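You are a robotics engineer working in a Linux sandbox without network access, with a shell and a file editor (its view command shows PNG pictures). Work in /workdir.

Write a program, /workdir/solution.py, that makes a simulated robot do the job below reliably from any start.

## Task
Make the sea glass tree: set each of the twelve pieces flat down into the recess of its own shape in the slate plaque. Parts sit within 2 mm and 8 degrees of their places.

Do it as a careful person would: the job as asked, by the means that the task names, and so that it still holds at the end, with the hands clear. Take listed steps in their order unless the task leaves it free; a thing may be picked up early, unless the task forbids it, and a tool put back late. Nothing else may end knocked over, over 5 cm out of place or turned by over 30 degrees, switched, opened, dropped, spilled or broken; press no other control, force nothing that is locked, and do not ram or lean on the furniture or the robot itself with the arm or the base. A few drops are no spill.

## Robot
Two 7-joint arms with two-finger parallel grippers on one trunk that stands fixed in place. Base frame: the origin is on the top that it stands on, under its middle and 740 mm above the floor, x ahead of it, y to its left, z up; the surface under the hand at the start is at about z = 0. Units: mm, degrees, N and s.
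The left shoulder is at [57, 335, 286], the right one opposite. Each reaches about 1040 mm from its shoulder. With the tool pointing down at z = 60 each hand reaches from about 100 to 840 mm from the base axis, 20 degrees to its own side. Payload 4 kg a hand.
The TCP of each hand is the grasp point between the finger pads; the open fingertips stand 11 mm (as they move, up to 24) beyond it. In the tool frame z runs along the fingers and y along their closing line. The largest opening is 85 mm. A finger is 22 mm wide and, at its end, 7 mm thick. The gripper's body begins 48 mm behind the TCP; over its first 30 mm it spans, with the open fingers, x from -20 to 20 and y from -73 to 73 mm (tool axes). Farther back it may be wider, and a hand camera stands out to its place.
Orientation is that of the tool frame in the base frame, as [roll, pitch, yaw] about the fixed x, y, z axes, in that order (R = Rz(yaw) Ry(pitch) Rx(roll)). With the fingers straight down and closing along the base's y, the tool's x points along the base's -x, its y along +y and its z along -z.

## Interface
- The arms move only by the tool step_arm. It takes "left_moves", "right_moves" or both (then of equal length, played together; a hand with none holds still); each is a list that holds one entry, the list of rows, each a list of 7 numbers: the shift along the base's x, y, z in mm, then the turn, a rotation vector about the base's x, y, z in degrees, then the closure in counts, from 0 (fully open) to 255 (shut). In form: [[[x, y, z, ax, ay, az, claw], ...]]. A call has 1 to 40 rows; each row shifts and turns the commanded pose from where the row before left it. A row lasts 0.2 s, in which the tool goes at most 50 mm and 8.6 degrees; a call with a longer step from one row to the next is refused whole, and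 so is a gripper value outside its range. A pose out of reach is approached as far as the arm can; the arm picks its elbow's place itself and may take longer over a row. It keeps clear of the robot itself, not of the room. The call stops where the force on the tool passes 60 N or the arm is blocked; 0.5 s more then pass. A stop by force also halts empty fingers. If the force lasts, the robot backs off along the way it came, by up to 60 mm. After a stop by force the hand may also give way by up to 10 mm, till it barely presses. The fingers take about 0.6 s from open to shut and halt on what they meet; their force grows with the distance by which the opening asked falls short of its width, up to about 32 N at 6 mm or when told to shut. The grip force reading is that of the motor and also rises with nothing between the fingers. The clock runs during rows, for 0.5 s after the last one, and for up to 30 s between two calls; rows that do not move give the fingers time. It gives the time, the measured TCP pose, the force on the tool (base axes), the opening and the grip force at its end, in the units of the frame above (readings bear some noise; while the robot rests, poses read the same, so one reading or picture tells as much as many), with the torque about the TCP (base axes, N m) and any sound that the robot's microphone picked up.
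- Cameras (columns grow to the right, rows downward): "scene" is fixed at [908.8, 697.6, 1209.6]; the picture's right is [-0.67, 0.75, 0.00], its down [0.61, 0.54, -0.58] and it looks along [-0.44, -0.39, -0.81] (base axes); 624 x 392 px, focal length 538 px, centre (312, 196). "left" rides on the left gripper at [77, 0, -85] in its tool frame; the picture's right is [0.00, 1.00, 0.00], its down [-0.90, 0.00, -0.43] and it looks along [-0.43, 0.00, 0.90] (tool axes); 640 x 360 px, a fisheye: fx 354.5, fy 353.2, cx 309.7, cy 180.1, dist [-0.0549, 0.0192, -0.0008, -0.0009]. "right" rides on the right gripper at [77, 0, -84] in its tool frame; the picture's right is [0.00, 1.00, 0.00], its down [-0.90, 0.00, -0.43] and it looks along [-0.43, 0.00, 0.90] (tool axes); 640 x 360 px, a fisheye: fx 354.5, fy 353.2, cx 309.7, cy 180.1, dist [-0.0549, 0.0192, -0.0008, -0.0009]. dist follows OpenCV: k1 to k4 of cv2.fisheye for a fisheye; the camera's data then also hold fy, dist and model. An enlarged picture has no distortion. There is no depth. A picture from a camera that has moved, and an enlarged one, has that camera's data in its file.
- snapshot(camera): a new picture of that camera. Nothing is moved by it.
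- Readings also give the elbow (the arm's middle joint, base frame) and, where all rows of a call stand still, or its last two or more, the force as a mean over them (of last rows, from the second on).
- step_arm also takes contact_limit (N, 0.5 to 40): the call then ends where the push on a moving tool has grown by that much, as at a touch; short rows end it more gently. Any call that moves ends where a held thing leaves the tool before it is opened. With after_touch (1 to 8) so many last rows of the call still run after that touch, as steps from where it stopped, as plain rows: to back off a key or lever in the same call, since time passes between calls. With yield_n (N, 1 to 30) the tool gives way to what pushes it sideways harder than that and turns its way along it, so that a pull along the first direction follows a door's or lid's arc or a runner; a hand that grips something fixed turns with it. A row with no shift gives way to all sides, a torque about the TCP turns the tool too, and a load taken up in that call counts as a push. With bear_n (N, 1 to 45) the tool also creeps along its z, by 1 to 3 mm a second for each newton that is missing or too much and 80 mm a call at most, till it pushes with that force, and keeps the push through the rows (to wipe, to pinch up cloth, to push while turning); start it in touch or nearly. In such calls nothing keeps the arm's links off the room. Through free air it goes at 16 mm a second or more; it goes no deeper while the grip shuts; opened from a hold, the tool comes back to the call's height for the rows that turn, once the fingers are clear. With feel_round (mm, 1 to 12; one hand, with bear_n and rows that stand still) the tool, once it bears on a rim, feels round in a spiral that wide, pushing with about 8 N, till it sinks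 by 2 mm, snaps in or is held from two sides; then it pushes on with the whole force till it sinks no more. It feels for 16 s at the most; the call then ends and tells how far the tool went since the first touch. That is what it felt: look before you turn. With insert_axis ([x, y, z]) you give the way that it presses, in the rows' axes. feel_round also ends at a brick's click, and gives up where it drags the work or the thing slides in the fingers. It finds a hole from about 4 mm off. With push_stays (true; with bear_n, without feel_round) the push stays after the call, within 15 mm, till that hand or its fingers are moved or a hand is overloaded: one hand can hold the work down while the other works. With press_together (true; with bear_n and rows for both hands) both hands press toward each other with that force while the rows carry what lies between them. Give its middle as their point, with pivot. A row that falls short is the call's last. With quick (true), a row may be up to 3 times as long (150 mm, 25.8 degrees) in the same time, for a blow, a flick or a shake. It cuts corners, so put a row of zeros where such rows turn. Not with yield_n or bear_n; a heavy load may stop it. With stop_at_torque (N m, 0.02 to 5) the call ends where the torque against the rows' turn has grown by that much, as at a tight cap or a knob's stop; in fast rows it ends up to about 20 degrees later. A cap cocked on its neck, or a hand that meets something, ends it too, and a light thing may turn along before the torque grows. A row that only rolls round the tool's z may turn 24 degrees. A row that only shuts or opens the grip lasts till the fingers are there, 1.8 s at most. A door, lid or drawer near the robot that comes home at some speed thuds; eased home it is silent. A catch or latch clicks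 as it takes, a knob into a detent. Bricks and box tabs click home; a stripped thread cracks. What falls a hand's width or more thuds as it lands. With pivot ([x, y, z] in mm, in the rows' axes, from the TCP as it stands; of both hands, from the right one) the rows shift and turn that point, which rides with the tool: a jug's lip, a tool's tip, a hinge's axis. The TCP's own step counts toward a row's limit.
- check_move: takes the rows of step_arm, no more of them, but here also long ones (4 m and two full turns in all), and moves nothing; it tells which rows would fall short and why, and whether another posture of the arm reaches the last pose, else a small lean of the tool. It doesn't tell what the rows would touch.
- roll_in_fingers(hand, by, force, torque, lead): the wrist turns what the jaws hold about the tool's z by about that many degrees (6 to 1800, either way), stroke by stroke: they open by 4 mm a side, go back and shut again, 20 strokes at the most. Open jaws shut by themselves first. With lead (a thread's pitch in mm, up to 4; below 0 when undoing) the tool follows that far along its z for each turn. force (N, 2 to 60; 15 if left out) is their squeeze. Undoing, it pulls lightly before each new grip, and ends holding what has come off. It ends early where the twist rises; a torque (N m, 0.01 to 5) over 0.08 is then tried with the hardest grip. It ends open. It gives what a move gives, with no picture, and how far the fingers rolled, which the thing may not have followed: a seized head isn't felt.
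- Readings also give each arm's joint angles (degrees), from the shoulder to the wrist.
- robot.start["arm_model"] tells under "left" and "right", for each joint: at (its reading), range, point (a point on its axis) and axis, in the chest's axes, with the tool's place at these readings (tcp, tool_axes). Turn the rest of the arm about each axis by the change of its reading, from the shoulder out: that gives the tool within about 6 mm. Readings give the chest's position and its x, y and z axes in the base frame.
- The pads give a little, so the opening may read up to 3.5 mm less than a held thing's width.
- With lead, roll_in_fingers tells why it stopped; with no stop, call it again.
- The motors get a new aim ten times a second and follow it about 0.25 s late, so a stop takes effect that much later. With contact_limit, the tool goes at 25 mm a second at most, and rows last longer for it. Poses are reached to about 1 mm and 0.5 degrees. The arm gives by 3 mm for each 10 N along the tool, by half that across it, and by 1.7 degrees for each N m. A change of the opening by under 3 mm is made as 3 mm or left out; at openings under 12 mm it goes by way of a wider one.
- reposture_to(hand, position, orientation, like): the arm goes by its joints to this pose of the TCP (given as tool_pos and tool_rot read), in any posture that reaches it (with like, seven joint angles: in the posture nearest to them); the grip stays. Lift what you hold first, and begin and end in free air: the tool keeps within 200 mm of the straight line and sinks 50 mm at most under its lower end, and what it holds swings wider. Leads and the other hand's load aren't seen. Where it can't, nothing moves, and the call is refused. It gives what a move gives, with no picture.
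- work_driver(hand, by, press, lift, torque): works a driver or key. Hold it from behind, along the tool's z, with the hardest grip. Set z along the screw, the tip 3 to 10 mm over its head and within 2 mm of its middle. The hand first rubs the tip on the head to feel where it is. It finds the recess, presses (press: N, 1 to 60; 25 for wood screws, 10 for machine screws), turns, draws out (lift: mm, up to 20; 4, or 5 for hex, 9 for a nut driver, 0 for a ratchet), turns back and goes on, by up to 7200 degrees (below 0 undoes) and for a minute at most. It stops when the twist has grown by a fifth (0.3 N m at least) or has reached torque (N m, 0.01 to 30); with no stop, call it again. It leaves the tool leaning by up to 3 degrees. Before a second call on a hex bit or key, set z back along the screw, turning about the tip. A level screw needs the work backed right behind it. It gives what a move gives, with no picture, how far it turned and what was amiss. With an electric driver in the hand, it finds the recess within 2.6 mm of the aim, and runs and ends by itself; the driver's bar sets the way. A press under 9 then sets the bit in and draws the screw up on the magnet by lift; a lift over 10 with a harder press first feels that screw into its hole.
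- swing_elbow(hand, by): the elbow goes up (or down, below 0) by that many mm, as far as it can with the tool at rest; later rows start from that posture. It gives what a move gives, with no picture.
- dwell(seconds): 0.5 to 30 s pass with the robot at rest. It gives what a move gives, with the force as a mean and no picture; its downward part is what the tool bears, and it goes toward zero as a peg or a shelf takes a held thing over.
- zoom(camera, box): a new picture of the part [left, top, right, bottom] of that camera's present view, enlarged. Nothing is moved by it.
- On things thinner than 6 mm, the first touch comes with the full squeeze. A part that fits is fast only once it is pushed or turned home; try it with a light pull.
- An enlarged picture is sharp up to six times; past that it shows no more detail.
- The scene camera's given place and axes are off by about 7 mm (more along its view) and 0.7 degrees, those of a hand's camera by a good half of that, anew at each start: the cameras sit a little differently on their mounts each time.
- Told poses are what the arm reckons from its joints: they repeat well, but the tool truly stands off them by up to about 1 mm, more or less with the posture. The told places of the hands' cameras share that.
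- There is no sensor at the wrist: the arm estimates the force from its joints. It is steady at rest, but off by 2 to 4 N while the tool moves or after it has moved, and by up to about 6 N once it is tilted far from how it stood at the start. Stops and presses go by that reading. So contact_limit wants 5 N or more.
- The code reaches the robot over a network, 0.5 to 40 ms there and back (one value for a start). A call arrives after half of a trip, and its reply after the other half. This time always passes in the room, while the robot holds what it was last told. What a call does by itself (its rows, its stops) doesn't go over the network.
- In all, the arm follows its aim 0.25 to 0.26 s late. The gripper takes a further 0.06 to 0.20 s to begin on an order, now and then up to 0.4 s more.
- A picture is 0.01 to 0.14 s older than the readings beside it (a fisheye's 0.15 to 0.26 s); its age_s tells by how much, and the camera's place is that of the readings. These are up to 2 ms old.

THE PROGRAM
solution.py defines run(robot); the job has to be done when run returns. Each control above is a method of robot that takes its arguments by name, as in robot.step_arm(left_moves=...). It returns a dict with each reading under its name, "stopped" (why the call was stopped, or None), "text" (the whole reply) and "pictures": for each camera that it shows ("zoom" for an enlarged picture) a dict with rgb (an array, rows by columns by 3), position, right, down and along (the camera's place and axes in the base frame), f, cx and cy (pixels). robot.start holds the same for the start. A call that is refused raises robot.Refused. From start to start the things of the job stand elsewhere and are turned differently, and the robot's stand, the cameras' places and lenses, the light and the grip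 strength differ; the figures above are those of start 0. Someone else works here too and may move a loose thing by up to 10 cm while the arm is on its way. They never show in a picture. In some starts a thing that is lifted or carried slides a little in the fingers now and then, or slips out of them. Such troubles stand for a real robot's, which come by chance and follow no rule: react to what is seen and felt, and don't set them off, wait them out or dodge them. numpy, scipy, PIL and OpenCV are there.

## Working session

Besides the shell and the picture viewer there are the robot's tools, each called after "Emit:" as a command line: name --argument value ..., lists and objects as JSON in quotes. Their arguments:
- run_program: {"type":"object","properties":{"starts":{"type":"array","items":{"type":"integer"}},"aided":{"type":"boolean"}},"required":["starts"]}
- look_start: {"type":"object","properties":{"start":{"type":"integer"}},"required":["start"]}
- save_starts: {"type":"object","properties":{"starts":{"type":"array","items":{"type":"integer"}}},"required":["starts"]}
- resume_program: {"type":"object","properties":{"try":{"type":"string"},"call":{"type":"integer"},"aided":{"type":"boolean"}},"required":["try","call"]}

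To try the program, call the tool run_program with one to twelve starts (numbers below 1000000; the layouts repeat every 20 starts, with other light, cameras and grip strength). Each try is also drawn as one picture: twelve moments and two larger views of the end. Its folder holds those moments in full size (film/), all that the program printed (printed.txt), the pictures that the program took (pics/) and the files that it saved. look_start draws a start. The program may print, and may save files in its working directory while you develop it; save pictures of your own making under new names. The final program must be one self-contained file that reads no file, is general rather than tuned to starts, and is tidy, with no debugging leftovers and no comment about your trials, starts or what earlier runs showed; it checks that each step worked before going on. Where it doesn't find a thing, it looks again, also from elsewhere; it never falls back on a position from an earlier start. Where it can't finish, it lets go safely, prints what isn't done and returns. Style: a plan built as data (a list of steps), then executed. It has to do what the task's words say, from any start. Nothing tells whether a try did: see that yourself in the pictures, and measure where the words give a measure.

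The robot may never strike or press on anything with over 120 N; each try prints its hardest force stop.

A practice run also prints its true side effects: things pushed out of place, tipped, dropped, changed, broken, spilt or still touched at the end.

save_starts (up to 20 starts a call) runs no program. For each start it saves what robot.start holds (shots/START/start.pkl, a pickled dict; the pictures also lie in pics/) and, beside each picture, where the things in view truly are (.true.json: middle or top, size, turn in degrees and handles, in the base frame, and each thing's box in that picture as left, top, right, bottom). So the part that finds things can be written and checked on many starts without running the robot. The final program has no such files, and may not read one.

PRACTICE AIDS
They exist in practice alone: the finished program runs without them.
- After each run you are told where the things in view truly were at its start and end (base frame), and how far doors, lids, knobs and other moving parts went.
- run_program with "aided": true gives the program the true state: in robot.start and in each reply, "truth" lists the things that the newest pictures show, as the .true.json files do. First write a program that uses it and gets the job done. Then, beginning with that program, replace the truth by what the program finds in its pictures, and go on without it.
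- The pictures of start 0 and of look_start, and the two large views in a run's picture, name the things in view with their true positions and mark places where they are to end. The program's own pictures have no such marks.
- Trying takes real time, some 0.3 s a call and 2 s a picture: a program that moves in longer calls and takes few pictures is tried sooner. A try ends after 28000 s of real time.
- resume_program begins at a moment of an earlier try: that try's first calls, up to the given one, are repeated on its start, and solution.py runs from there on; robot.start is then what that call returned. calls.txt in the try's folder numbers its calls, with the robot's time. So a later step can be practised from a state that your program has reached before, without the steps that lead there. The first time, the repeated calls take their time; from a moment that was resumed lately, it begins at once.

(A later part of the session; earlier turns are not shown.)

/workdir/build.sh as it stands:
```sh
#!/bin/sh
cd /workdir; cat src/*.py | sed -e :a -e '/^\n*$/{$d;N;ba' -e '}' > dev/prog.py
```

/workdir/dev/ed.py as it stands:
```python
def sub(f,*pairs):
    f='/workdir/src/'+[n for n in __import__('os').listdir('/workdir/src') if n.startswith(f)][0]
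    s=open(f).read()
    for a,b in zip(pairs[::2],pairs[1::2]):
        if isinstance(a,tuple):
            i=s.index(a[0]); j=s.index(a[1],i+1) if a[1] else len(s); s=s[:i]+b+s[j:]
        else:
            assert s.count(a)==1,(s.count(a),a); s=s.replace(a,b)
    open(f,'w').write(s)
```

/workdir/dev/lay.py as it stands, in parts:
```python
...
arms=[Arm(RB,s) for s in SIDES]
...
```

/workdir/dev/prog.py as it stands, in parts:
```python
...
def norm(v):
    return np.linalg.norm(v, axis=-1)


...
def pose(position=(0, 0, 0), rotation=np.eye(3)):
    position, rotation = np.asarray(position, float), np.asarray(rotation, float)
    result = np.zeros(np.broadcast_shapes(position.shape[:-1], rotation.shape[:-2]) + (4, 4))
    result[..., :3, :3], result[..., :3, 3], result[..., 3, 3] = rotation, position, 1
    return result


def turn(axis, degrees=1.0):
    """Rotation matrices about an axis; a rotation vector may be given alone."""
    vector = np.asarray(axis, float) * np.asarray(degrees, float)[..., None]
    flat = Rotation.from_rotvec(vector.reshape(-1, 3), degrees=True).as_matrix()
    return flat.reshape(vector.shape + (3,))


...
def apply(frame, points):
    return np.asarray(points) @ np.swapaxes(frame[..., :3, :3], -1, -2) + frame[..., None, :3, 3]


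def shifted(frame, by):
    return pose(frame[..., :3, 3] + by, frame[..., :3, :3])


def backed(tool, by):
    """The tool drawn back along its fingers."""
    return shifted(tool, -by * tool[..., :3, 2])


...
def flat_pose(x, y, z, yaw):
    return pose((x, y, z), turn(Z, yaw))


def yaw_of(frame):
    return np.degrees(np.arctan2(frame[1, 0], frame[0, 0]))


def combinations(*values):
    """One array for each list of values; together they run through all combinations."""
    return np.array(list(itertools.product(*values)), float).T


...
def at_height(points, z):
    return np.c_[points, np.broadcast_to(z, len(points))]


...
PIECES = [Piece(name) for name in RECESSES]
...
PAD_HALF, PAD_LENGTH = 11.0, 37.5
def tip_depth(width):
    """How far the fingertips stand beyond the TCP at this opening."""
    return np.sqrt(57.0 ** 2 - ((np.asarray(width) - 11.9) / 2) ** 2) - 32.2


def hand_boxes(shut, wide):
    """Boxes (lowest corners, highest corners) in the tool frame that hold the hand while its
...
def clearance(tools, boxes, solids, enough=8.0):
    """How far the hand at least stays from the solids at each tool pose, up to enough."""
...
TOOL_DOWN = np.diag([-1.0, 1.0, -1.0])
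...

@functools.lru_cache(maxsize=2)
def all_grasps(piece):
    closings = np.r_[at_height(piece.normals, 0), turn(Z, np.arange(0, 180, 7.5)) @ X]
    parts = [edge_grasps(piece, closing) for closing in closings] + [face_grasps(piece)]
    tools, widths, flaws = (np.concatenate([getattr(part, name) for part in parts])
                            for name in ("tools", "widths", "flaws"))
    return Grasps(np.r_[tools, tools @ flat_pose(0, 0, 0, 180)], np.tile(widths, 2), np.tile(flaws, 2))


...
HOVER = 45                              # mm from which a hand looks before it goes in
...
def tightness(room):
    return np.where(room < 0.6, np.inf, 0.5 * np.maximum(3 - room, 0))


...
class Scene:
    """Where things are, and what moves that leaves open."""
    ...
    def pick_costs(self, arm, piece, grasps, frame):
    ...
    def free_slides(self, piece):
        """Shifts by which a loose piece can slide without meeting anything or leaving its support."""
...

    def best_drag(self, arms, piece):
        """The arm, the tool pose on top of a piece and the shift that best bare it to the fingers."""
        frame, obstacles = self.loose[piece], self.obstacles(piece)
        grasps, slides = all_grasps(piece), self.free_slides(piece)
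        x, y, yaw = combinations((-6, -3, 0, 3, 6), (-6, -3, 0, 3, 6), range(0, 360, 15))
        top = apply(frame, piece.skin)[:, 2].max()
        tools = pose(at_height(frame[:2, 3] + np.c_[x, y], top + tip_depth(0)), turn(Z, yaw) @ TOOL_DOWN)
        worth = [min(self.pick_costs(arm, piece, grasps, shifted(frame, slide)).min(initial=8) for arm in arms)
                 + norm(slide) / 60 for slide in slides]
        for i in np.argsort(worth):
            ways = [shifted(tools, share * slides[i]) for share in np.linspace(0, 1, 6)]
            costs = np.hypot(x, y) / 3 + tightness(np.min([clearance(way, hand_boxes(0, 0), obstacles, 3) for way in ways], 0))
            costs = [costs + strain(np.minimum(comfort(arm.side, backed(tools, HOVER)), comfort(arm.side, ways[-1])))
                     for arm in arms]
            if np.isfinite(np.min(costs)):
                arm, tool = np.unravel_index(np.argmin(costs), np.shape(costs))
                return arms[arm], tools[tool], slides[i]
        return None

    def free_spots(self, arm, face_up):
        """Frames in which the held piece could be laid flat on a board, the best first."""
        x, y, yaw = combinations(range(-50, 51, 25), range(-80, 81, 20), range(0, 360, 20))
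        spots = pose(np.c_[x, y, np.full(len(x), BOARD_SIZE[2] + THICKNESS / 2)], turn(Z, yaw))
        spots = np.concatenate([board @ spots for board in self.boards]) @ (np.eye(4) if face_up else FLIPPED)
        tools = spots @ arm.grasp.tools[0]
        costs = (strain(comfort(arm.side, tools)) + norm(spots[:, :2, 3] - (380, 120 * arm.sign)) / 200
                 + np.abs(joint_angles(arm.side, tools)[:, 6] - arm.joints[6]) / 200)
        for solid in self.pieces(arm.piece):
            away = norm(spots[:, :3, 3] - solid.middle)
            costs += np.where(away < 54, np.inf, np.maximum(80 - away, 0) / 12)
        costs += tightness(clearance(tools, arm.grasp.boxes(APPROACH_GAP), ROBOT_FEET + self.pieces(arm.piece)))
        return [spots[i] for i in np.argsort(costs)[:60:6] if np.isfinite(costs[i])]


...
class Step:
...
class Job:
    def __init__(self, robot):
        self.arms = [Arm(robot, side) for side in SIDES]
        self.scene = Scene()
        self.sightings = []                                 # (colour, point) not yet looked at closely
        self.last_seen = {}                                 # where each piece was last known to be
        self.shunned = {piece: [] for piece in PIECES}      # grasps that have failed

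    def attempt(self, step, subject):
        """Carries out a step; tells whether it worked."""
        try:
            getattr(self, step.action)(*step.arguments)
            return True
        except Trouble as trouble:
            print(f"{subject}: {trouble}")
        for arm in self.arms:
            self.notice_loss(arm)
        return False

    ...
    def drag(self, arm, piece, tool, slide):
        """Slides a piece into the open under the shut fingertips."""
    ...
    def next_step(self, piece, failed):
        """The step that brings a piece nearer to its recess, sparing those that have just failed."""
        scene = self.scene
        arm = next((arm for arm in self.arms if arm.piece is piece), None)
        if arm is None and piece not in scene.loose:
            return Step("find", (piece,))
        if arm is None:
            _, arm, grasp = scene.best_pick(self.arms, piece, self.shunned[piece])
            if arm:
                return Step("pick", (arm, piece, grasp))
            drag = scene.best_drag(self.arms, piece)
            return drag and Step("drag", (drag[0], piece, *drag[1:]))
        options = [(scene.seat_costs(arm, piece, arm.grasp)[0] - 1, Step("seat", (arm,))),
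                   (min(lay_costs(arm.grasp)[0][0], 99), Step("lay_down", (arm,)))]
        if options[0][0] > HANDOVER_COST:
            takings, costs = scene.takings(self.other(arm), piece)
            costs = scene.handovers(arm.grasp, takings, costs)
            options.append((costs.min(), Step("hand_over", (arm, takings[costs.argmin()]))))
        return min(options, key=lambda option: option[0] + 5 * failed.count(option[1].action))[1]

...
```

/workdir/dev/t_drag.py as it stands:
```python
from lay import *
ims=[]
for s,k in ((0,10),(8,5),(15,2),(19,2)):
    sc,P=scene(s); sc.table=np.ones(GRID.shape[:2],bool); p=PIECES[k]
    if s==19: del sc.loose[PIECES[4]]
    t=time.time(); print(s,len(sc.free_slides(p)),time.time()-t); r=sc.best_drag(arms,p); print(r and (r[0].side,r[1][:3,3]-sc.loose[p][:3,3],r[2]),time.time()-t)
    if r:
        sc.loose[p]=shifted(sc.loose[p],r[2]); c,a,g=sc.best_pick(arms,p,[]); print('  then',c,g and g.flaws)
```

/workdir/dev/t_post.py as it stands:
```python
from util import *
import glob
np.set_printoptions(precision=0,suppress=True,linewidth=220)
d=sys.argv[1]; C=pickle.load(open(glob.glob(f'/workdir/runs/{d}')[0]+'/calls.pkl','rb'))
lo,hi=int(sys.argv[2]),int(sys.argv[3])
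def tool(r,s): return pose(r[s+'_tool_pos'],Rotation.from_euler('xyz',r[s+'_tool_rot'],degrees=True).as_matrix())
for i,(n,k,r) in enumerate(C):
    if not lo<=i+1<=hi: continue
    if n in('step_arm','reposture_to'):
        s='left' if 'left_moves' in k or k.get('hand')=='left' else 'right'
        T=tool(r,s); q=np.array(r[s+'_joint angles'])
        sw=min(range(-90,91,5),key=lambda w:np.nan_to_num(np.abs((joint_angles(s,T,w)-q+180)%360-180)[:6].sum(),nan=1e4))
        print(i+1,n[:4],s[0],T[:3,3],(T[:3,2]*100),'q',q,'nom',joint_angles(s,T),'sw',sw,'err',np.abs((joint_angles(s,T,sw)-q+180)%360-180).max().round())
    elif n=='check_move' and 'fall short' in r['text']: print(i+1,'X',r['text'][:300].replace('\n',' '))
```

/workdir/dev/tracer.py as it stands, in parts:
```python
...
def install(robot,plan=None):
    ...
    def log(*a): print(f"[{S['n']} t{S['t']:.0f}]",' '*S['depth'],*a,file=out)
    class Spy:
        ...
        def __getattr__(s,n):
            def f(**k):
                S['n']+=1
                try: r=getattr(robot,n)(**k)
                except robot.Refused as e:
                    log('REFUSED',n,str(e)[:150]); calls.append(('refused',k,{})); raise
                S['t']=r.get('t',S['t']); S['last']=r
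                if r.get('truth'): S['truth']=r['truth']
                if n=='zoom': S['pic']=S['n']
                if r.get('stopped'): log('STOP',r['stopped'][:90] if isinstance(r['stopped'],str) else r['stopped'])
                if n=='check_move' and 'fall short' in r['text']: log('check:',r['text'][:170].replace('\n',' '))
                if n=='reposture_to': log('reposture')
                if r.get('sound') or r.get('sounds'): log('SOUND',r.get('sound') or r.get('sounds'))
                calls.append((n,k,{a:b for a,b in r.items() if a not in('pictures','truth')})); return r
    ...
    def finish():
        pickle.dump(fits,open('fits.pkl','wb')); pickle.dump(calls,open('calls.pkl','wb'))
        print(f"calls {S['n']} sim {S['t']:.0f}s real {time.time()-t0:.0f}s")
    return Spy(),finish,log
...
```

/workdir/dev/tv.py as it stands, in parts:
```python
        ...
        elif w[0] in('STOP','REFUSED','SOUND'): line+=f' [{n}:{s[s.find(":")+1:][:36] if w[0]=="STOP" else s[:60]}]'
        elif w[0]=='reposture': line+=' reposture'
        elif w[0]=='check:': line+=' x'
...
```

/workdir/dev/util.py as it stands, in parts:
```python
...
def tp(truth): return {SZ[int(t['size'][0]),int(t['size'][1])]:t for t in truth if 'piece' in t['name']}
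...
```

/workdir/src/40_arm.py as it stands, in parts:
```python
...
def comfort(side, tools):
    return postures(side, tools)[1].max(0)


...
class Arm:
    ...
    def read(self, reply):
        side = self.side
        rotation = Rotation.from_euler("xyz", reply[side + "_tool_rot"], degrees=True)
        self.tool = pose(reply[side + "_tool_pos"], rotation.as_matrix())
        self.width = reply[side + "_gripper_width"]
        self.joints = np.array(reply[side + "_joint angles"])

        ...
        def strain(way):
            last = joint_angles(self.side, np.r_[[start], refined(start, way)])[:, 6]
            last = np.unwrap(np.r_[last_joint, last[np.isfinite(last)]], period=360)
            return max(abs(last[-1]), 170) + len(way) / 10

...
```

```bash
cd /workdir/dev; cat > e5.py <<'E'
from ed import sub
sub('60',('    def best_drag(','    def free_spots('),'''    def best_drag(self, arms, piece):
        """The arm, the tool pose on top of a piece and the shift that best bare it to the fingers."""
        frame, obstacles = self.loose[piece], self.obstacles(piece)
        grasps, slides = all_grasps(piece), self.free_slides(piece)
        worth = [min(self.pick_costs(arm, piece, grasps, shifted(frame, slide)).min(initial=8) for arm in arms)
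                 + norm(slide) / 100 for slide in slides]
        tools, flaws = pressing_tools(np.r_[frame[:2, 3], apply(frame, piece.skin)[:, 2].max()])
        for i in np.argsort(worth)[:12]:
            ways = [shifted(tools, share * slides[i]) for share in np.linspace(0, 1, 5)]
            room = np.min([clearance(way, hand_boxes(0, 0), obstacles, 3) for way in ways], 0)
            costs = np.array([flaws + tightness(room) + strain(comfort(arm.side, backed(tools, HOVER)))
                              + strain(comfort(arm.side, ways[-1])) for arm in arms])
            if np.isfinite(costs.min()):
                arm, tool = np.unravel_index(costs.argmin(), costs.shape)
                return arms[arm], piece, tools[tool], slides[i]
        return None

''')
sub('50','''@functools.lru_cache''','''def pressing_tools(point):
    """Tool poses with the shut fingertips on a level face near a point, and how unsure each is."""
    leans = np.array([(0, 0, 0), (20, 0, 0), (-20, 0, 0), (0, 20, 0), (0, -20, 0)])
    x, y, yaw, lean = combinations((-5, 0, 5), (-5, 0, 5), range(0, 360, 15), range(len(leans)))
    rotations = turn(Z, yaw) @ TOOL_DOWN @ turn(leans[lean.astype(int)])
    touching = -np.sign(rotations[:, 2].round(2)) * (PAD_HALF - 1, 6, tip_depth(0))
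    places = point + at_height(np.c_[x, y], 0) - np.einsum("nij,nj->ni", rotations, touching)
    return pose(places, rotations), np.hypot(x, y) / 4 + (lean > 0)


@functools.lru_cache''')
sub('70','Step("drag", (drag[0], piece, *drag[1:]))','Step("drag", drag)')
E
python3 e5.py; ../build.sh; sed -i 's/r\[1\]\[:3,3\]-sc.loose\[p\]\[:3,3\],r\[2\]/r[2][:3,3]-sc.loose[p][:3,3],r[2][:3,2],r[3]/; s/shifted(sc.loose\[p\],r\[2\])/shifted(sc.loose[p],r[3])/' t_drag.py; python3 t_drag.py; cat devsol.py; cat ../solution.py
```

```text
0 31 0.522026777267456
('left', array([ 0.  ,  0.  , 30.74]), array([ 0.,  0., -1.]), array([-96.,   0.,   0.])) 4.42877459526062
  then 7.1094347416726915 [0.42]
8 71 1.4707715511322021
('right', array([-0.26,  0.99, 32.68]), array([-0.09,  0.33, -0.94]), array([-6.36, 10.18,  0.  ])) 11.346776247024536
  then 2.3033415274245335 [0.3]
15 26 0.29666852951049805
('left', array([ 0.  ,  0.  , 30.74]), array([ 0.,  0., -1.]), array([3.53, 4.85, 0.  ])) 3.2861368656158447
  then 10.912854534737834 [1.09]
19 31 0.3651416301727295
('right', array([ 0.  ,  0.  , 30.74]), array([ 0.,  0., -1.]), array([0., 6., 0.])) 4.107676267623901
  then 11.192126086763313 [1.83]
import sys; sys.path.insert(0,'/workdir/dev')
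from tracer import run
import sys; sys.path.insert(0,'/workdir/dev')
from tracer import run
```

```bash
cd /workdir/dev; python3 - <<'E'
s=open('tracer.py').read()
s=s.replace("""        print(f"calls""","""        if S['truth']:
            tr=robot.snapshot(camera='scene')['truth']; pl=[flat_pose(*t['centre'][:2],0,t['yaw']) for t in tr if 'plaque' in t['name']][0]; bad=[]; P=tp(tr); worst=[0,0]
            for k,p in enumerate(PIECES):
                if k not in P: bad.append((k,'unseen')); continue
                t=P[k]; f=pl@p.seat; c=apply(f,[[*(p.outline.min(0)+p.outline.max(0))/2,0]])[0]; d=norm((c-t['centre'])[:2]); a=abs((yaw_of(f)-t['yaw']+180)%360-180)
                if d>2.3 or a>6 or t['tilt']>2 or t['centre'][2]>18.5: bad.append((k,t['centre'],t['yaw'],t['tilt']))
                else: worst=np.maximum(worst,(d,a))
            log('TRUTH',bad,worst); print('TRUTH bad',bad,worst)
        print(f"calls""")
s=s.replace("if n=='reposture_to': log('reposture')","if n=='reposture_to': log('reposture',k['hand'])")
open('tracer.py','w').write(s)
from ed import sub
sub('70','''        except Trouble as trouble:
            print(f"{subject}''','''        except (Trouble, self.refusal) as trouble:
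            print(f"{subject}''','''        self.scene = Scene()
''','''        self.refusal = robot.Refused
        self.scene = Scene()
''')
s=open('tv.py').read()
s=s.replace("        elif w[0]=='reposture'","        elif w[0]=='TRUTH': line+='\\n'+s\n        elif w[0]=='reposture'")
open('tv.py','w').write(s)
E
../build.sh
```

```text
(no output)
```

Emit:
run_program --starts '[0,8,15,19]' --aided true

```text
start 0: the program ran to its end; ended at 761 s after 548 calls; force stops 0; side effects: none; picture: runs/011_start0/film.png
truly, at the start (base frame, mm): slate plaque middle [315.0, 115.0, 8.0], turned 90.0 degrees; sea glass piece middle [398.0, -151.0, 25.0], turned 152.0 degrees; sea glass piece middle [477.0, -161.0, 15.0], turned 60.0 degrees; sea glass piece middle [337.0, 363.0, 25.0], turned 68.0 degrees; sea glass piece middle [208.0, -151.0, 25.0], turned 147.0 degrees; sea glass piece middle [214.0, 291.0, 25.0], turned 116.0 degrees; sea glass piece middle [197.0, 428.0, 16.0], turned -16.0 degrees; sea glass piece middle [401.0, 482.0, 7.0], turned 138.0 degrees; sea glass piece middle [502.0, 424.0, 7.0], turned 118.0 degrees; sea glass piece middle [240.0, -257.0, 7.0], turned 1.0 degrees; sea glass piece middle [312.0, -229.0, 7.0], turned -175.0 degrees; sea glass piece middle [292.0, -35.0, 7.0], turned -50.0 degrees; sea glass piece middle [288.0, 361.0, 25.0], turned 106.0 degrees; first glass board middle [330.0, -130.0, 9.0], turned 90.0 degrees; second glass board middle [330.0, 360.0, 9.0], turned 90.0 degrees
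truly, at the end (base frame, mm): slate plaque middle [315.0, 115.0, 8.0], turned 90.0 degrees; sea glass piece middle [201.0, 115.0, 18.0], turned 89.0 degrees; sea glass piece middle [247.0, 115.0, 18.0], turned 90.0 degrees; sea glass piece middle [294.0, 88.0, 18.0], turned 91.0 degrees; sea glass piece middle [292.0, 144.0, 18.0], turned 92.0 degrees; sea glass piece middle [336.0, 59.0, 18.0], turned 90.0 degrees; sea glass piece middle [339.0, 115.0, 18.0], turned 89.0 degrees; sea glass piece middle [338.0, 170.0, 18.0], turned 90.0 degrees; sea glass piece middle [382.0, 33.0, 18.0], turned 90.0 degrees; sea glass piece middle [382.0, 89.0, 18.0], turned 90.0 degrees; sea glass piece middle [385.0, 143.0, 18.0], turned 90.0 degrees; sea glass piece middle [381.0, 200.0, 18.0], turned 91.0 degrees; sea glass piece middle [429.0, 114.0, 18.0], turned 90.0 degrees; second glass board middle [330.0, 360.0, 9.0], turned 90.0 degrees
All twelve pieces sit in their recesses.
TRUTH bad [] [1.5 2. ]
calls 547 sim 761s real 846s

start 8: the program ran to its end; ended at 778 s after 593 calls; force stops 0; side effects: none; picture: runs/011_start8/film.png
truly, at the start (base frame, mm): slate plaque middle [290.0, 68.0, 8.0], turned -88.0 degrees; sea glass piece middle [213.0, -207.0, 25.0], turned 11.0 degrees; sea glass piece middle [465.0, -210.0, 7.0], turned 59.0 degrees; sea glass piece middle [329.0, 348.0, 25.0], turned 132.0 degrees; sea glass piece middle [471.0, -86.0, 7.0], turned -6.0 degrees; sea glass piece middle [426.0, 217.0, 18.0], turned -96.0 degrees; sea glass piece middle [266.0, 407.0, 7.0], turned 179.0 degrees; sea glass piece middle [425.0, 433.0, 7.0], turned -84.0 degrees; sea glass piece middle [473.0, 384.0, 7.0], turned 80.0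 degrees; sea glass piece middle [269.0, -91.0, 17.0], turned 31.0 degrees; sea glass piece middle [376.0, -255.0, 25.0], turned 13.0 degrees; sea glass piece middle [312.0, -250.0, 25.0], turned -84.0 degrees; sea glass piece middle [337.0, 208.0, 7.0], turned 178.0 degrees; first glass board middle [329.0, -188.0, 9.0], turned 88.0 degrees; second glass board middle [330.0, 310.0, 9.0], turned 90.0 degrees
truly, at the end (base frame, mm): slate plaque middle [290.0, 68.0, 8.0], turned -88.0 degrees; sea glass piece middle [405.0, 72.0, 18.0], turned -88.0 degrees; sea glass piece middle [358.0, 71.0, 18.0], turned -87.0 degrees; sea glass piece middle [310.0, 97.0, 18.0], turned -88.0 degrees; sea glass piece middle [314.0, 39.0, 18.0], turned -88.0 degrees; sea glass piece middle [266.0, 124.0, 18.0], turned -87.0 degrees; sea glass piece middle [265.0, 67.0, 18.0], turned -88.0 degrees; sea glass piece middle [270.0, 11.0, 18.0], turned -88.0 degrees; sea glass piece middle [220.0, 147.0, 18.0], turned -88.0 degrees; sea glass piece middle [221.0, 92.0, 18.0], turned -88.0 degrees; sea glass piece middle [223.0, 38.0, 18.0], turned -87.0 degrees; sea glass piece middle [228.0, -20.0, 18.0], turned -88.0 degrees; sea glass piece middle [176.0, 64.0, 18.0], turned -88.0 degrees; second glass board middle [330.0, 310.0, 9.0], turned 90.0 degrees
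green tip: the right arm finds no way to [352.  75.  85.]
All twelve pieces sit in their recesses.
TRUTH bad [] [1.4 1. ]
calls 592 sim 778s real 873s

start 15: the program ran to its end; ended at 788 s after 577 calls; force stops 0; side effects: none; picture: runs/011_start15/film.png
truly, at the start (base frame, mm): slate plaque middle [332.0, -82.0, 8.0], turned -96.0 degrees; sea glass piece middle [360.0, -275.0, 25.0], turned -168.0 degrees; sea glass piece middle [466.0, -385.0, 12.0], turned -27.0 degrees; sea glass piece middle [358.0, 52.0, 7.0], turned -102.0 degrees; sea glass piece middle [200.0, -311.0, 7.0], turned -64.0 degrees; sea glass piece middle [348.0, 138.0, 25.0], turned 121.0 degrees; sea glass piece middle [217.0, 60.0, 10.0], turned -180.0 degrees; sea glass piece middle [486.0, 225.0, 7.0], turned -22.0 degrees; sea glass piece middle [425.0, 270.0, 7.0], turned 2.0 degrees; sea glass piece middle [272.0, -387.0, 25.0], turned 113.0 degrees; sea glass piece middle [353.0, -362.0, 25.0], turned -60.0 degrees; sea glass piece middle [257.0, -266.0, 25.0], turned -117.0 degrees; sea glass piece middle [231.0, 189.0, 25.0], turned 163.0 degrees; second glass board middle [330.0, 160.0, 9.0], turned 90.0 degrees; first glass board middle [330.0, -333.0, 9.0], turned 91.0 degrees
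truly, at the end (base frame, mm): slate plaque middle [332.0, -82.0, 8.0], turned -96.0 degrees; sea glass piece middle [446.0, -96.0, 18.0], turned -97.0 degrees; sea glass piece middle [400.0, -89.0, 18.0], turned -97.0 degrees; sea glass piece middle [356.0, -57.0, 18.0], turned -97.0 degrees; sea glass piece middle [352.0, -114.0, 18.0], turned -97.0 degrees; sea glass piece middle [317.0, -25.0, 18.0], turned -96.0 degrees; sea glass piece middle [308.0, -79.0, 18.0], turned -97.0 degrees; sea glass piece middle [303.0, -135.0, 18.0], turned -95.0 degrees; sea glass piece middle [275.0, 6.0, 18.0], turned -97.0 degrees; sea glass piece middle [268.0, -48.0, 18.0], turned -96.0 degrees; sea glass piece middle [261.0, -102.0, 18.0], turned -97.0 degrees; sea glass piece middle [258.0, -159.0, 18.0], turned -96.0 degrees; sea glass piece middle [219.0, -68.0, 18.0], turned -96.0 degrees; first glass board middle [330.0, -333.0, 9.0], turned 91.0 degrees
All twelve pieces sit in their recesses.
TRUTH bad [] [1.8 1. ]
calls 576 sim 788s real 871s

start 19: the program ran to its end; ended at 854 s after 619 calls; force stops 0; side effects: none; picture: runs/011_start19/film.png
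truly, at the start (base frame, mm): slate plaque middle [265.0, -85.0, 8.0], turned 90.0 degrees; sea glass piece middle [169.0, -347.0, 25.0], turned 156.0 degrees; sea glass piece middle [426.0, -343.0, 7.0], turned -93.0 degrees; sea glass piece middle [248.0, 50.0, 7.0], turned 171.0 degrees; sea glass piece middle [191.0, -459.0, 7.0], turned -39.0 degrees; sea glass piece middle [215.0, 67.0, 19.0], turned -163.0 degrees; sea glass piece middle [183.0, 124.0, 25.0], turned 179.0 degrees; sea glass piece middle [426.0, 127.0, 7.0], turned -91.0 degrees; sea glass piece middle [378.0, 280.0, 7.0], turned 11.0 degrees; sea glass piece middle [302.0, -378.0, 25.0], turned 175.0 degrees; sea glass piece middle [359.0, -233.0, 11.0], turned -174.0 degrees; sea glass piece middle [189.0, -264.0, 25.0], turned 107.0 degrees; sea glass piece middle [236.0, 226.0, 25.0], turned 179.0 degrees; second glass board middle [280.0, 160.0, 9.0], turned 90.0 degrees; first glass board middle [280.0, -330.0, 9.0], turned 90.0 degrees
truly, at the end (base frame, mm): slate plaque middle [265.0, -85.0, 8.0], turned 90.0 degrees; sea glass piece middle [151.0, -85.0, 18.0], turned 90.0 degrees; sea glass piece middle [197.0, -86.0, 18.0], turned 90.0 degrees; sea glass piece middle [244.0, -112.0, 18.0], turned 90.0 degrees; sea glass piece middle [243.0, -56.0, 18.0], turned 90.0 degrees; sea glass piece middle [287.0, -141.0, 18.0], turned 90.0 degrees; sea glass piece middle [289.0, -85.0, 18.0], turned 89.0 degrees; sea glass piece middle [288.0, -30.0, 18.0], turned 89.0 degrees; sea glass piece middle [331.0, -167.0, 18.0], turned 90.0 degrees; sea glass piece middle [333.0, -112.0, 18.0], turned 90.0 degrees; sea glass piece middle [334.0, -57.0, 18.0], turned 90.0 degrees;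 sea glass piece middle [332.0, -1.0, 18.0], turned 90.0 degrees; sea glass piece middle [378.0, -85.0, 18.0], turned 90.0 degrees; first glass board middle [280.0, -330.0, 9.0], turned 90.0 degrees
yellow star: a finger met something on the way down
All twelve pieces sit in their recesses.
TRUTH bad [] [1.2 1. ]
calls 618 sim 854s real 960s
```

```bash
cd /workdir; python3 dev/tv.py 011 | grep -v -E '^#[0-9]+@[0-9]+ [LR]pick(\([0-9.]+\))? (hand_over |lay_down [LR]pick )?seat$' | cut -c1-420; grep -h -A12 DRAG runs/011_start0/trace.txt | cut -c1-200 | head -16
```

```text
== 011_start0
 survey x x x x reposture x x x x
#10@409 drag | [ -1.    0.  [-96.   0.   0.] [415: the force on the tool changed by as] left3.5 find x x x x reposture Rpick hand_over seat
#5@469 Rpick(0.8) lay_down Rpick seat review
TRUTH [] [1.5 2. ] end t761
== 011_start15
 survey x x rec19:gre3:0.47 rec20:gre4:0.48 rec29:gre3:0.47 x x rec30:gre4:0.37 rec31:gre5:0.50 rec32:gre3:0.49 rec33:gre4:none rec34:gre3:0.50 rec35:gre4:0.50
#11@308 Rpick seat [327: the force on the tool changed by as]
#4@405 find survey plq84(err0 e0.43 1.5mm 0.2d) Lpick seat
#5@495 Rpick(1.7) hand_over seat review
TRUTH [] [1.8 1. ] end t788
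== 011_start19
 survey plq9(err0 e0.29 9.1mm 0.5d) x x x x reposture
#0@190 Lpick x x x [197:REFUSED reposture_to it found no way there; nothing moved] x x x reposture left14.2 !![210:a finger met something on the way down] find x Lpick seat
#6@306 Lpick x x x x reposture seat
#11@332 Rpick seat [348: the force on the tool changed by as] left1.5
#2@445 drag | [ -1.   -0.3 [4.2 4.2 0. ] [453: the force on the tool changed by as] left3.4 find Lpick(1.1) lay_down Lpick(0.8) hand_over seat
#4@519 Lpick seat fit102(seat e0.37 0.3mm 3.4d) find rec103:gre3:0.23 Lpick fit106(meas e0.27 0.8mm 0.7d) fit108(meas e0.19 3.0mm 11.2d) fit113(meas e0.04 2.5mm 12.3d) fit114(meas e0.05 2.5mm 1.2d) fit119(meas e0.06 3.2mm 1.3d) seat review
TRUTH [] [1.2 1. ] end t854
== 011_start8
 survey x x x x [40:REFUSED reposture_to it found no way there; nothing moved] x x x x reposture x x x x x x
#1@219 Rpick seat x x x x [237:REFUSED reposture_to it found no way there; nothing moved] x x x x [243:REFUSED reposture_to it found no way there; nothing moved] x x x x !![247:the right arm finds no way to [352. 75. 85.]] lay_down Rpick x seat x x x x [270:REFUSED reposture_to it found no way there; nothing moved] x x x x reposture
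#4@512 Lpick(1.3) lay_down Rpick seat review
TRUTH [] [1.4 1. ] end t778
[409 t590]  DRAG left #10 [[ -0.   -1.    0.  292.3]
 [ -1.    0.  [-96.   0.   0.]
[415 t606]    STOP stopped in row 4 (left hand): the force on the tool changed by as much as was asked; the c
[415 t606]   feel left 3.5 [ 0.7 -0.2  3.5  0.   0.2 -0.1] F [-0.1  0.1  2.1]
[417 t615]  FIND #10
[423 t625]   check: right hand would fall short: row 1, 2, 3, 4 (row 1: joint 1, 7 at its end (1 is at the shoulder); short by 31.0 mm and 18.0 degrees; another posture of the arm reaches th
[424 t625]   check: right hand would fall short: row 1, 2, 3, 4, 5, 6, 7, 8, 9, 10 (row 1: joint 1, 7 at its end (1 is at the shoulder); short by 12.0 mm and 20.0 degrees; another posture of
[425 t625]   check: right hand would fall short: row 6, 7, 8, 9 (row 6: joint 1 at its end (1 is at the shoulder); short by 14.0 mm and 1.0 degrees; another posture of the arm reaches the la
[426 t625]   check: right hand would fall short: row 1, 2, 3, 4, 5, 6, 7, 8, 9, 10, 11, 12, 13 (row 1: joint 1, 7 at its end (1 is at the shoulder); short by 3.0 mm and 4.0 degrees; another 
[428 t632]   reposture right
[434 t640]   rec84 blue 3 #10 [198.  -30.4   6.4] yaw-51 tilt180 err0.16 d0.16 [0.28, 0.32]
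[434 t640]  plan cost 7.5
[434 t640]  PICK right #10 grasp(w30 flaw0.4 appr[-0.  0.  1.] at[  2.5   3.2 -21.9])
```

View /workdir/runs/011_start19/film.png

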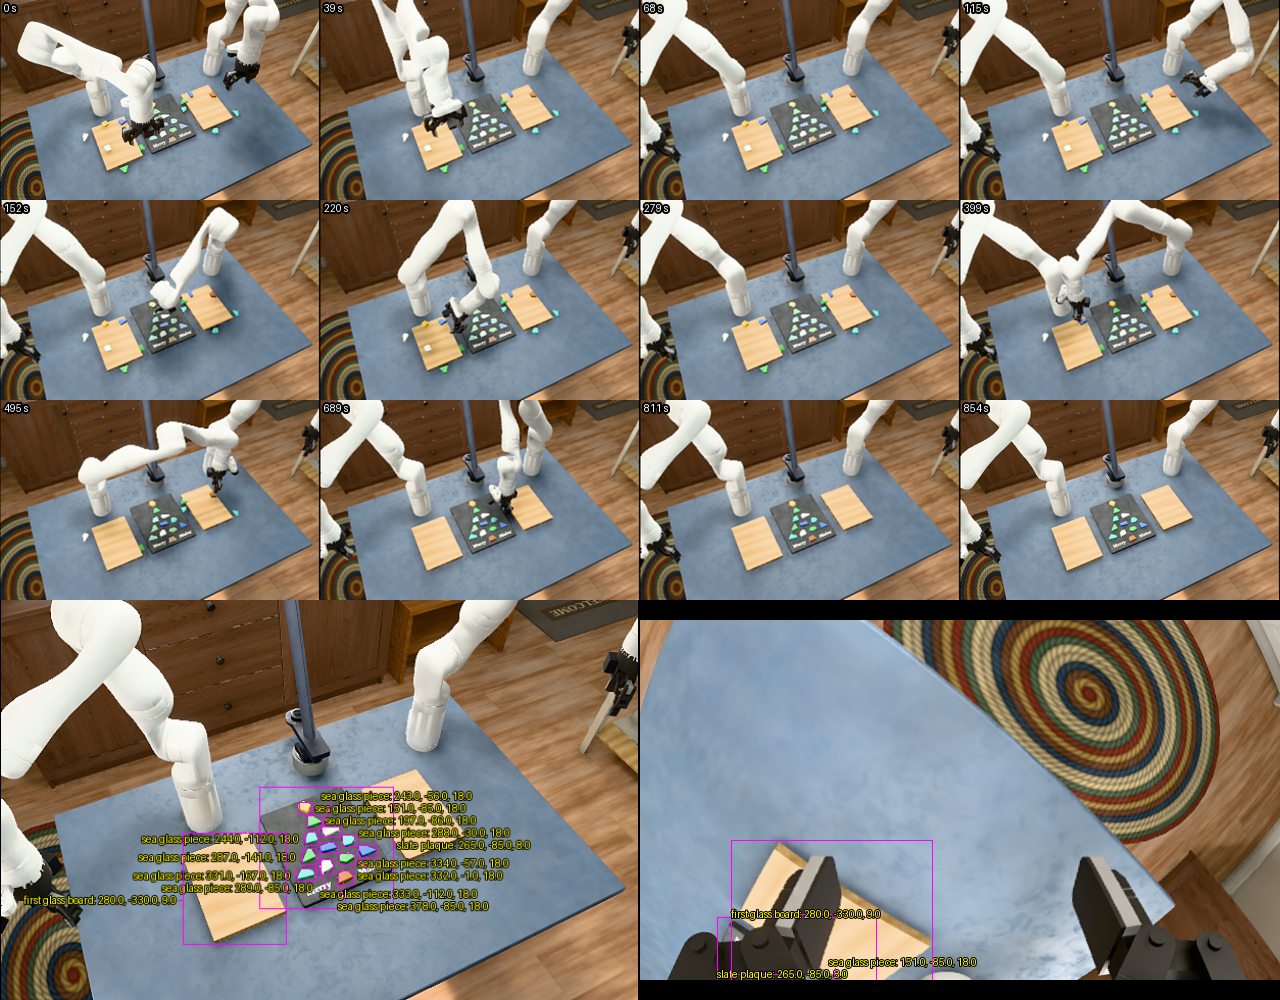

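```bash
cd /workdir; sed -n '/^\[190 /,/^\[211 /p' runs/011_start19/trace.txt | cut -c1-210; cd dev; python3 t_post.py 011_start19 186 211 | grep -v ' X ' | cut -c1-170;  sed -n '/^\[519 /,/^\[575 /p' ../runs/011_start19/trace.txt | cut -c1-170 | head -24
```

```text
[190 t271]   fit32 seat #8 err0.07 seen0.7 [ 0.1  0.   0.  -0.  -0.   0. ]
[190 t271]  plan cost 0.9
[190 t271]  PICK left #0 grasp(w35 flaw0.2 appr[ 0.  0. -1.] at[-2.2 -1.7 22.9])
[193 t279]   check: left hand would fall short: row 8, 9, 10, 11 (row 8: the arm would meet the robot's body; short by 20.0 mm and 1.0 degrees; no clear posture reaches the last pose from he
[194 t279]   check: left hand would fall short: row 9, 10, 11, 12 (row 9: the arm would meet the robot's body; short by 6.0 mm and 0.0 degrees; no clear posture reaches the last pose from he
[195 t279]   check: left hand would fall short: row 8, 9, 10, 11, 12, 13, 14, 15, 16, 17, 18, 19 (row 8: joint 6, 7 at its end (1 is at the shoulder); short by 38.0 mm and 31.0 degrees; no c
[197 t280]   REFUSED reposture_to it found no way there; nothing moved
[198 t280]   check: left hand would fall short: row 8, 9, 10, 11 (row 8: the arm would meet the robot's body; short by 19.0 mm and 1.0 degrees; no clear posture reaches the last pose from he
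[199 t280]   check: left hand would fall short: row 9, 10, 11, 12 (row 9: the arm would meet the robot's body; short by 6.0 mm and 0.0 degrees; no clear posture reaches the last pose from he
[200 t280]   check: left hand would fall short: row 8, 9, 10, 11, 12, 13, 14, 15, 16, 17, 18, 19 (row 8: joint 6, 7 at its end (1 is at the shoulder); short by 38.0 mm and 31.0 degrees; no c
[202 t283]   reposture left
[205 t290]   fit33 pick #0 err0.05 seen1.0 [ 0.  -0.1 -0.   0.  -0.  -0.3]
[208 t293]   settle [ 0.3 -0.4  3.1 -0.2  0.2  0.1]
[209 t294]   feel left 14.2 [ 0.3 -0.4 14.1 -0.2  0.2  0.1] F [ 0.4 -0.7  0.4]
[210 t296]   TROUBLE pick a finger met something on the way down
[210 t296]  FIND #0
[211 t296]   check: left hand would fall short: row 1 (row 1: the arm would meet the robot's body; short by 129.0 mm and 9.0 degrees; another posture of the arm reaches the last pose)
186 step r [ 332. -112.   48.] [  -1.   -0. -100.] q [ -3.  52. -63. 122.  64.  51.  80.] nom [ 38.  32.   0. 124.  -1.  25. 142.] sw 45 err 2.0
187 step r [ 333. -112.   41.] [  -1.    0. -100.] q [ -2.  52. -62. 123.  65.  50.  79.] nom [ 38.  33.  -0. 124.  -1.  23. 143.] sw 45 err 2.0
188 step r [ 333. -112.   41.] [  -1.    0. -100.] q [ -2.  52. -62. 123.  65.  50.  79.] nom [ 38.  33.   0. 124.  -1.  23. 143.] sw 45 err 2.0
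189 step r [ 333. -112.   86.] [  -1.    0. -100.] q [ -6.  48. -68. 120.  57.  54.  85.] nom [ 38.  26.  -0. 122.  -1.  32. 142.] sw 45 err 2.0
192 step r [ 330. -660.  250.] [   0.    0. -100.] q [-74.  22. -32.  93.  12.  68. -11.] nom [-51.  19.   0.  94.  -0.  67.   1.] sw 15 err 4.0
196 step l [330. 660. 250.] [  -1.   -0. -100.] q [-20.  22.  43.  95. -16.  70.  17.] nom [-51.  19.   0.  94.   0.  67.   1.] sw 20 err 2.0
201 step l [330. 660. 250.] [  -1.   -0. -100.] q [-20.  22.  43.  95. -16.  70.  17.] nom [-51.  19.   0.  94.   0.  67.   1.] sw 20 err 2.0
202 repo l [440. 300. 220.] [   0.    0. -100.] q [  6.  15.   2. 106.  -0.  59.  -4.] nom [  5.  15.  -0. 106.   0.  59.  -5.] sw 0 err 2.0
204 step l [ 172. -346.   93.] [  -0.   -0. -100.] q [ 90.  66.  35.  39. -32.  81. -53.] nom [ 81.  64.  -0.  38.  -0.  77. -65.] sw 30 err 2.0
206 step l [ 171. -347.   60.] [  -0.   -0. -100.] q [ 90.  68.  34.  41. -32.  77. -52.] nom [ 81.  66.   0.  40.  -0.  74. -64.] sw 30 err 2.0
207 step l [ 172. -347.   61.] [  -0.   -0. -100.] q [ 90.  68.  34.  41. -32.  77. -52.] nom [ 81.  66.  -0.  40.  -0.  74. -64.] sw 30 err 2.0
208 step l [ 172. -347.   61.] [  -0.   -0. -100.] q [ 90.  68.  34.  41. -32.  77. -52.] nom [ 81.  66.   0.  40.  -0.  74. -64.] sw 30 err 2.0
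209 step l [ 172. -347.   61.] [  -0.   -0. -100.] q [ 90.  68.  34.  41. -32.  77. -52.] nom [ 81.  66.   0.  40.  -0.  74. -64.] sw 30 err 2.0
210 step l [ 172. -347.  106.] [  -0.   -0. -100.] q [ 90.  65.  36.  38. -33.  83. -52.] nom [ 81.  63.   0.  37.  -0.  79. -64.] sw 35 err 2.0
[519 t749]   fit97 seat #2 err0.07 seen0.7 [ 0.7  0.3  0.   0.  -0.  -0.4]
[519 t749]  plan cost 1.3
[519 t749]  PICK left #4 grasp(w26 flaw0.1 appr[ 0.  0. -1.] at[ 3.8 -1.3 23.6])
[524 t760]   fit98 pick #4 err0.04 seen1.0 [ 0.1 -0.4 -0.  -0.  -0.  -0.1]
[527 t763]   feel left -0.4 [ 0.2  0.3 -0.3  0.3  0.  -0.2] F [-0.1 -2.7 -0.1]
[528 t765]   closed 25.2 vs 25.6
[530 t767]   fit99 measure_grip #4 err0.06 seen0.8 [-0.3 -0.2 -0.4 -0.1 -0.  -0. ]
[530 t767]  SEAT left
[533 t771]   fit100 measure_grip #4 err0.07 seen0.7 [-0.2  0.2  0.   0.4  0.4  0. ]
[533 t771]   plq101 err0.12 seen0.59 [-0.1  0.3 -0.   0.   0.   0. ]
[537 t776]   feel left 0.1 [ 0.6  0.2  0.1 -0.   0.   0.3] F [-1.  -2.5  1.4]
[540 t779]   fit102 seat #4 err0.37 seen0.7 [-0.2 -0.3  0.  -0.  -0.  -3.4]
[540 t779]  FIND #4
[551 t796]   rec103 green 3 #4 [ 289.2 -135.8   17.3] yaw91 tilt1 err0.08 d0.23 [0.28, 0.36]
[554 t804]   rec104 green 4 #4 [ 289.1 -136.    19.8] yaw91 tilt0 err0.19 d0.19 [0.5, 0.53]
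[554 t804]  plan cost 1.1
[554 t804]  PICK left #4 grasp(w26 flaw0.1 appr[ 0.  0. -1.] at[ 3.8 -1.3 23.6])
[559 t820]   fit105 pick #4 err0.11 seen0.8 [-0.8  1.4 -0.   0.   0.  -0.1]
[562 t823]   settle [-0.6  0.1 -1.  -0.5  0.   0.1]
[563 t824]   feel left 0.4 [ 0.4 -0.2  0.5 -0.1 -0.2  0.1] F [-0.7 -0.8 -1.4]
[564 t826]   closed 25.2 vs 25.6
[566 t828]   fit106 measure_grip #4 err0.27 seen0.7 [-0.8  0.7 -0.1  0.6  0.7 -0.2]
[566 t828]   fit108 measure_grip #4 err0.19 seen0.8 [-3.   2.9 -1.5  0.6  1.7 11.2]
[566 t828]   fit113 measure_grip #4 err0.04 seen0.8 [ 0.3 -0.1 -2.5  0.8  1.3 12.3]
```

```bash
cd /workdir/dev; python3 t_post.py 011_start8 219 275 | cut -c1-200 | awk '!/ X /||c++%4==0'; python3 fv.py 011_start19 102 103:3 011_start15 19:2 30:4 32:1 34:1
```

```text
221 step l [329. 660. 250.] [  -0.   -0. -100.] q [-17.  23.  49.  96. -19.  70.  20.] nom [-51.  19.  -0.  94.   0.  67.   1.] sw 20 err 4.0
223 step r [ 468. -216.   74.] [  -1.   -0. -100.] q [150. -77.  87. 110.  77.  89.  96.] nom [ 16.  34.   0. 109.   0.  37. 161.] sw -70 err 146.0
225 step r [ 467. -216.   40.] [   1.   -0. -100.] q [150. -80.  90. 112.  81.  86.  95.] nom [ 16.  38.  -0. 111.   0.  31. 161.] sw -80 err 160.0
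226 step r [ 468. -217.   40.] [  -0.    0. -100.] q [150. -80.  90. 112.  81.  86.  95.] nom [ 15.  38.  -0. 110.  -0.  32. 162.] sw -80 err 159.0
227 step r [ 467. -216.   40.] [  -0.    0. -100.] q [150. -80.  90. 112.  81.  86.  95.] nom [ 15.  38.  -0. 110.  -0.  32. 162.] sw -80 err 159.0
228 step r [ 468. -216.   30.] [   0.   -1. -100.] q [150. -81.  91. 112.  82.  86.  95.] nom [ 16.  39.  -0. 111.   1.  30. 160.] sw -80 err 162.0
229 step r [ 468. -216.   30.] [   0.   -1. -100.] q [150. -81.  91. 112.  82.  86.  95.] nom [ 16.  39.  -0. 111.   1.  30. 160.] sw -80 err 162.0
230 step r [ 468. -216.   74.] [   0.   -1. -100.] q [150. -77.  87. 111.  77.  89.  96.] nom [ 16.  34.   0. 109.   1.  37. 161.] sw -70 err 146.0
232 X right hand would fall short: row 5, 6, 7, 8 (row 5: joint 1 at its end (1 is at the shoulder); short by 65.0 mm and 30.0 degrees; another posture of the arm reaches the last pose)
236 step r [ 468. -216.  220.] [   0.   -1. -100.] q [149. -64.  75.  99.  62.  99. 103.] nom [ 16.  21.  -0.  98.   1.  62. 161.] sw -45 err 103.0
238 X right hand would fall short: row 4, 5, 6, 7 (row 4: joint 1 at its end (1 is at the shoulder); short by 64.0 mm and 27.0 degrees; another posture of the arm reaches the last pose)
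242 step r [ 468. -216.  220.] [   0.   -1. -100.] q [149. -64.  75. 100.  62.  99. 103.] nom [ 16.  21.  -0.  98.   1.  61. 161.] sw -45 err 103.0
244 X right hand would fall short: row 4, 5, 6, 7 (row 4: joint 1 at its end (1 is at the shoulder); short by 64.0 mm and 28.0 degrees; another posture of the arm reaches the last pose)
249 step r [ 386. -143.   61.] [   0.   -0. -100.] q [162. -65.  98. 120.  72.  71.  29.] nom [ 30.  32.   0. 119.   0.  29.  96.] sw -65 err 142.0
250 step r [ 387. -142.   48.] [  -0.    0. -100.] q [162. -67. 100. 121.  74.  70.  28.] nom [ 30.  34.   0. 119.  -0.  28.  96.] sw -65 err 145.0
251 step r [ 387. -142.   48.] [  -0.    0. -100.] q [162. -67. 100. 121.  74.  70.  28.] nom [ 30.  34.  -0. 119.  -0.  27.  96.] sw -65 err 146.0
252 step r [ 386. -143.   93.] [  -0.    0. -100.] q [160. -63.  94. 119.  67.  74.  32.] nom [ 30.  28.   0. 117.  -0.  35.  96.] sw -65 err 132.0
254 X right hand would fall short: row 11 (row 11: joint 1, 7 at its end (1 is at the shoulder); short by 35.0 mm and 0.0 degrees; another posture of the arm reaches the last pose)
256 step r [ 396. -142.   92.] [   0.   -0. -100.] q [162. -78.  80. 117.  75.  93. 147.] nom [  29.   29.   -0.  116.    0.   36. -142.] sw -60 err 138.0
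258 step r [ 395. -142.   58.] [   0.   -0. -100.] q [162. -81.  84. 119.  79.  91. 146.] nom [  29.   33.    0.  117.    0.   30. -142.] sw -70 err 151.0
259 step r [ 395. -142.   58.] [   0.   -0. -100.] q [162. -81.  84. 119.  79.  91. 146.] nom [  29.   33.    0.  117.    0.   30. -142.] sw -70 err 151.0
260 step r [ 395. -143.   57.] [   0.   -0. -100.] q [162. -81.  84. 119.  80.  91. 146.] nom [  29.   33.    0.  118.    0.   30. -142.] sw -70 err 152.0
261 step r [ 395. -141.   47.] [  -0.    0. -100.] q [162. -82.  85. 119.  81.  90. 146.] nom [  29.   34.   -0.  118.   -0.   28. -142.] sw -70 err 154.0
262 step r [ 395. -141.   47.] [  -0.    0. -100.] q [162. -82.  85. 119.  81.  90. 146.] nom [  29.   34.   -0.  118.   -0.   28. -142.] sw -70 err 154.0
263 step r [ 395. -141.   92.] [  -0.    0. -100.] q [162. -78.  80. 117.  75.  93. 147.] nom [  29.   28.   -0.  116.   -0.   36. -142.] sw -60 err 138.0
268 X right hand would fall short: row 3, 4, 5, 6, 7, 8, 9, 10, 11, 12 (row 3: joint 6, 7 at its end (1 is at the shoulder); short by 49.0 mm and 27.0 degrees; another posture of the arm reaches the l
269 step r [ 395. -142.  220.] [   0.   -0. -100.] q [161. -66.  69. 106.  60. 101. 152.] nom [  29.   16.    0.  105.    0.   59. -142.] sw -30 err 95.0
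274 X right hand would fall short: row 2, 3, 4, 5, 6, 7, 8, 9, 10, 11 (row 2: joint 6, 7 at its end (1 is at the shoulder); short by 43.0 mm and 29.0 degrees; another posture of the arm reaches the la
275 step r [ 395. -142.  220.] [  -0.    0. -100.] q [161. -66.  69. 107.  60. 101. 152.] nom [  29.   16.    0.  105.   -0.   59. -142.] sw -30 err 95.0
```

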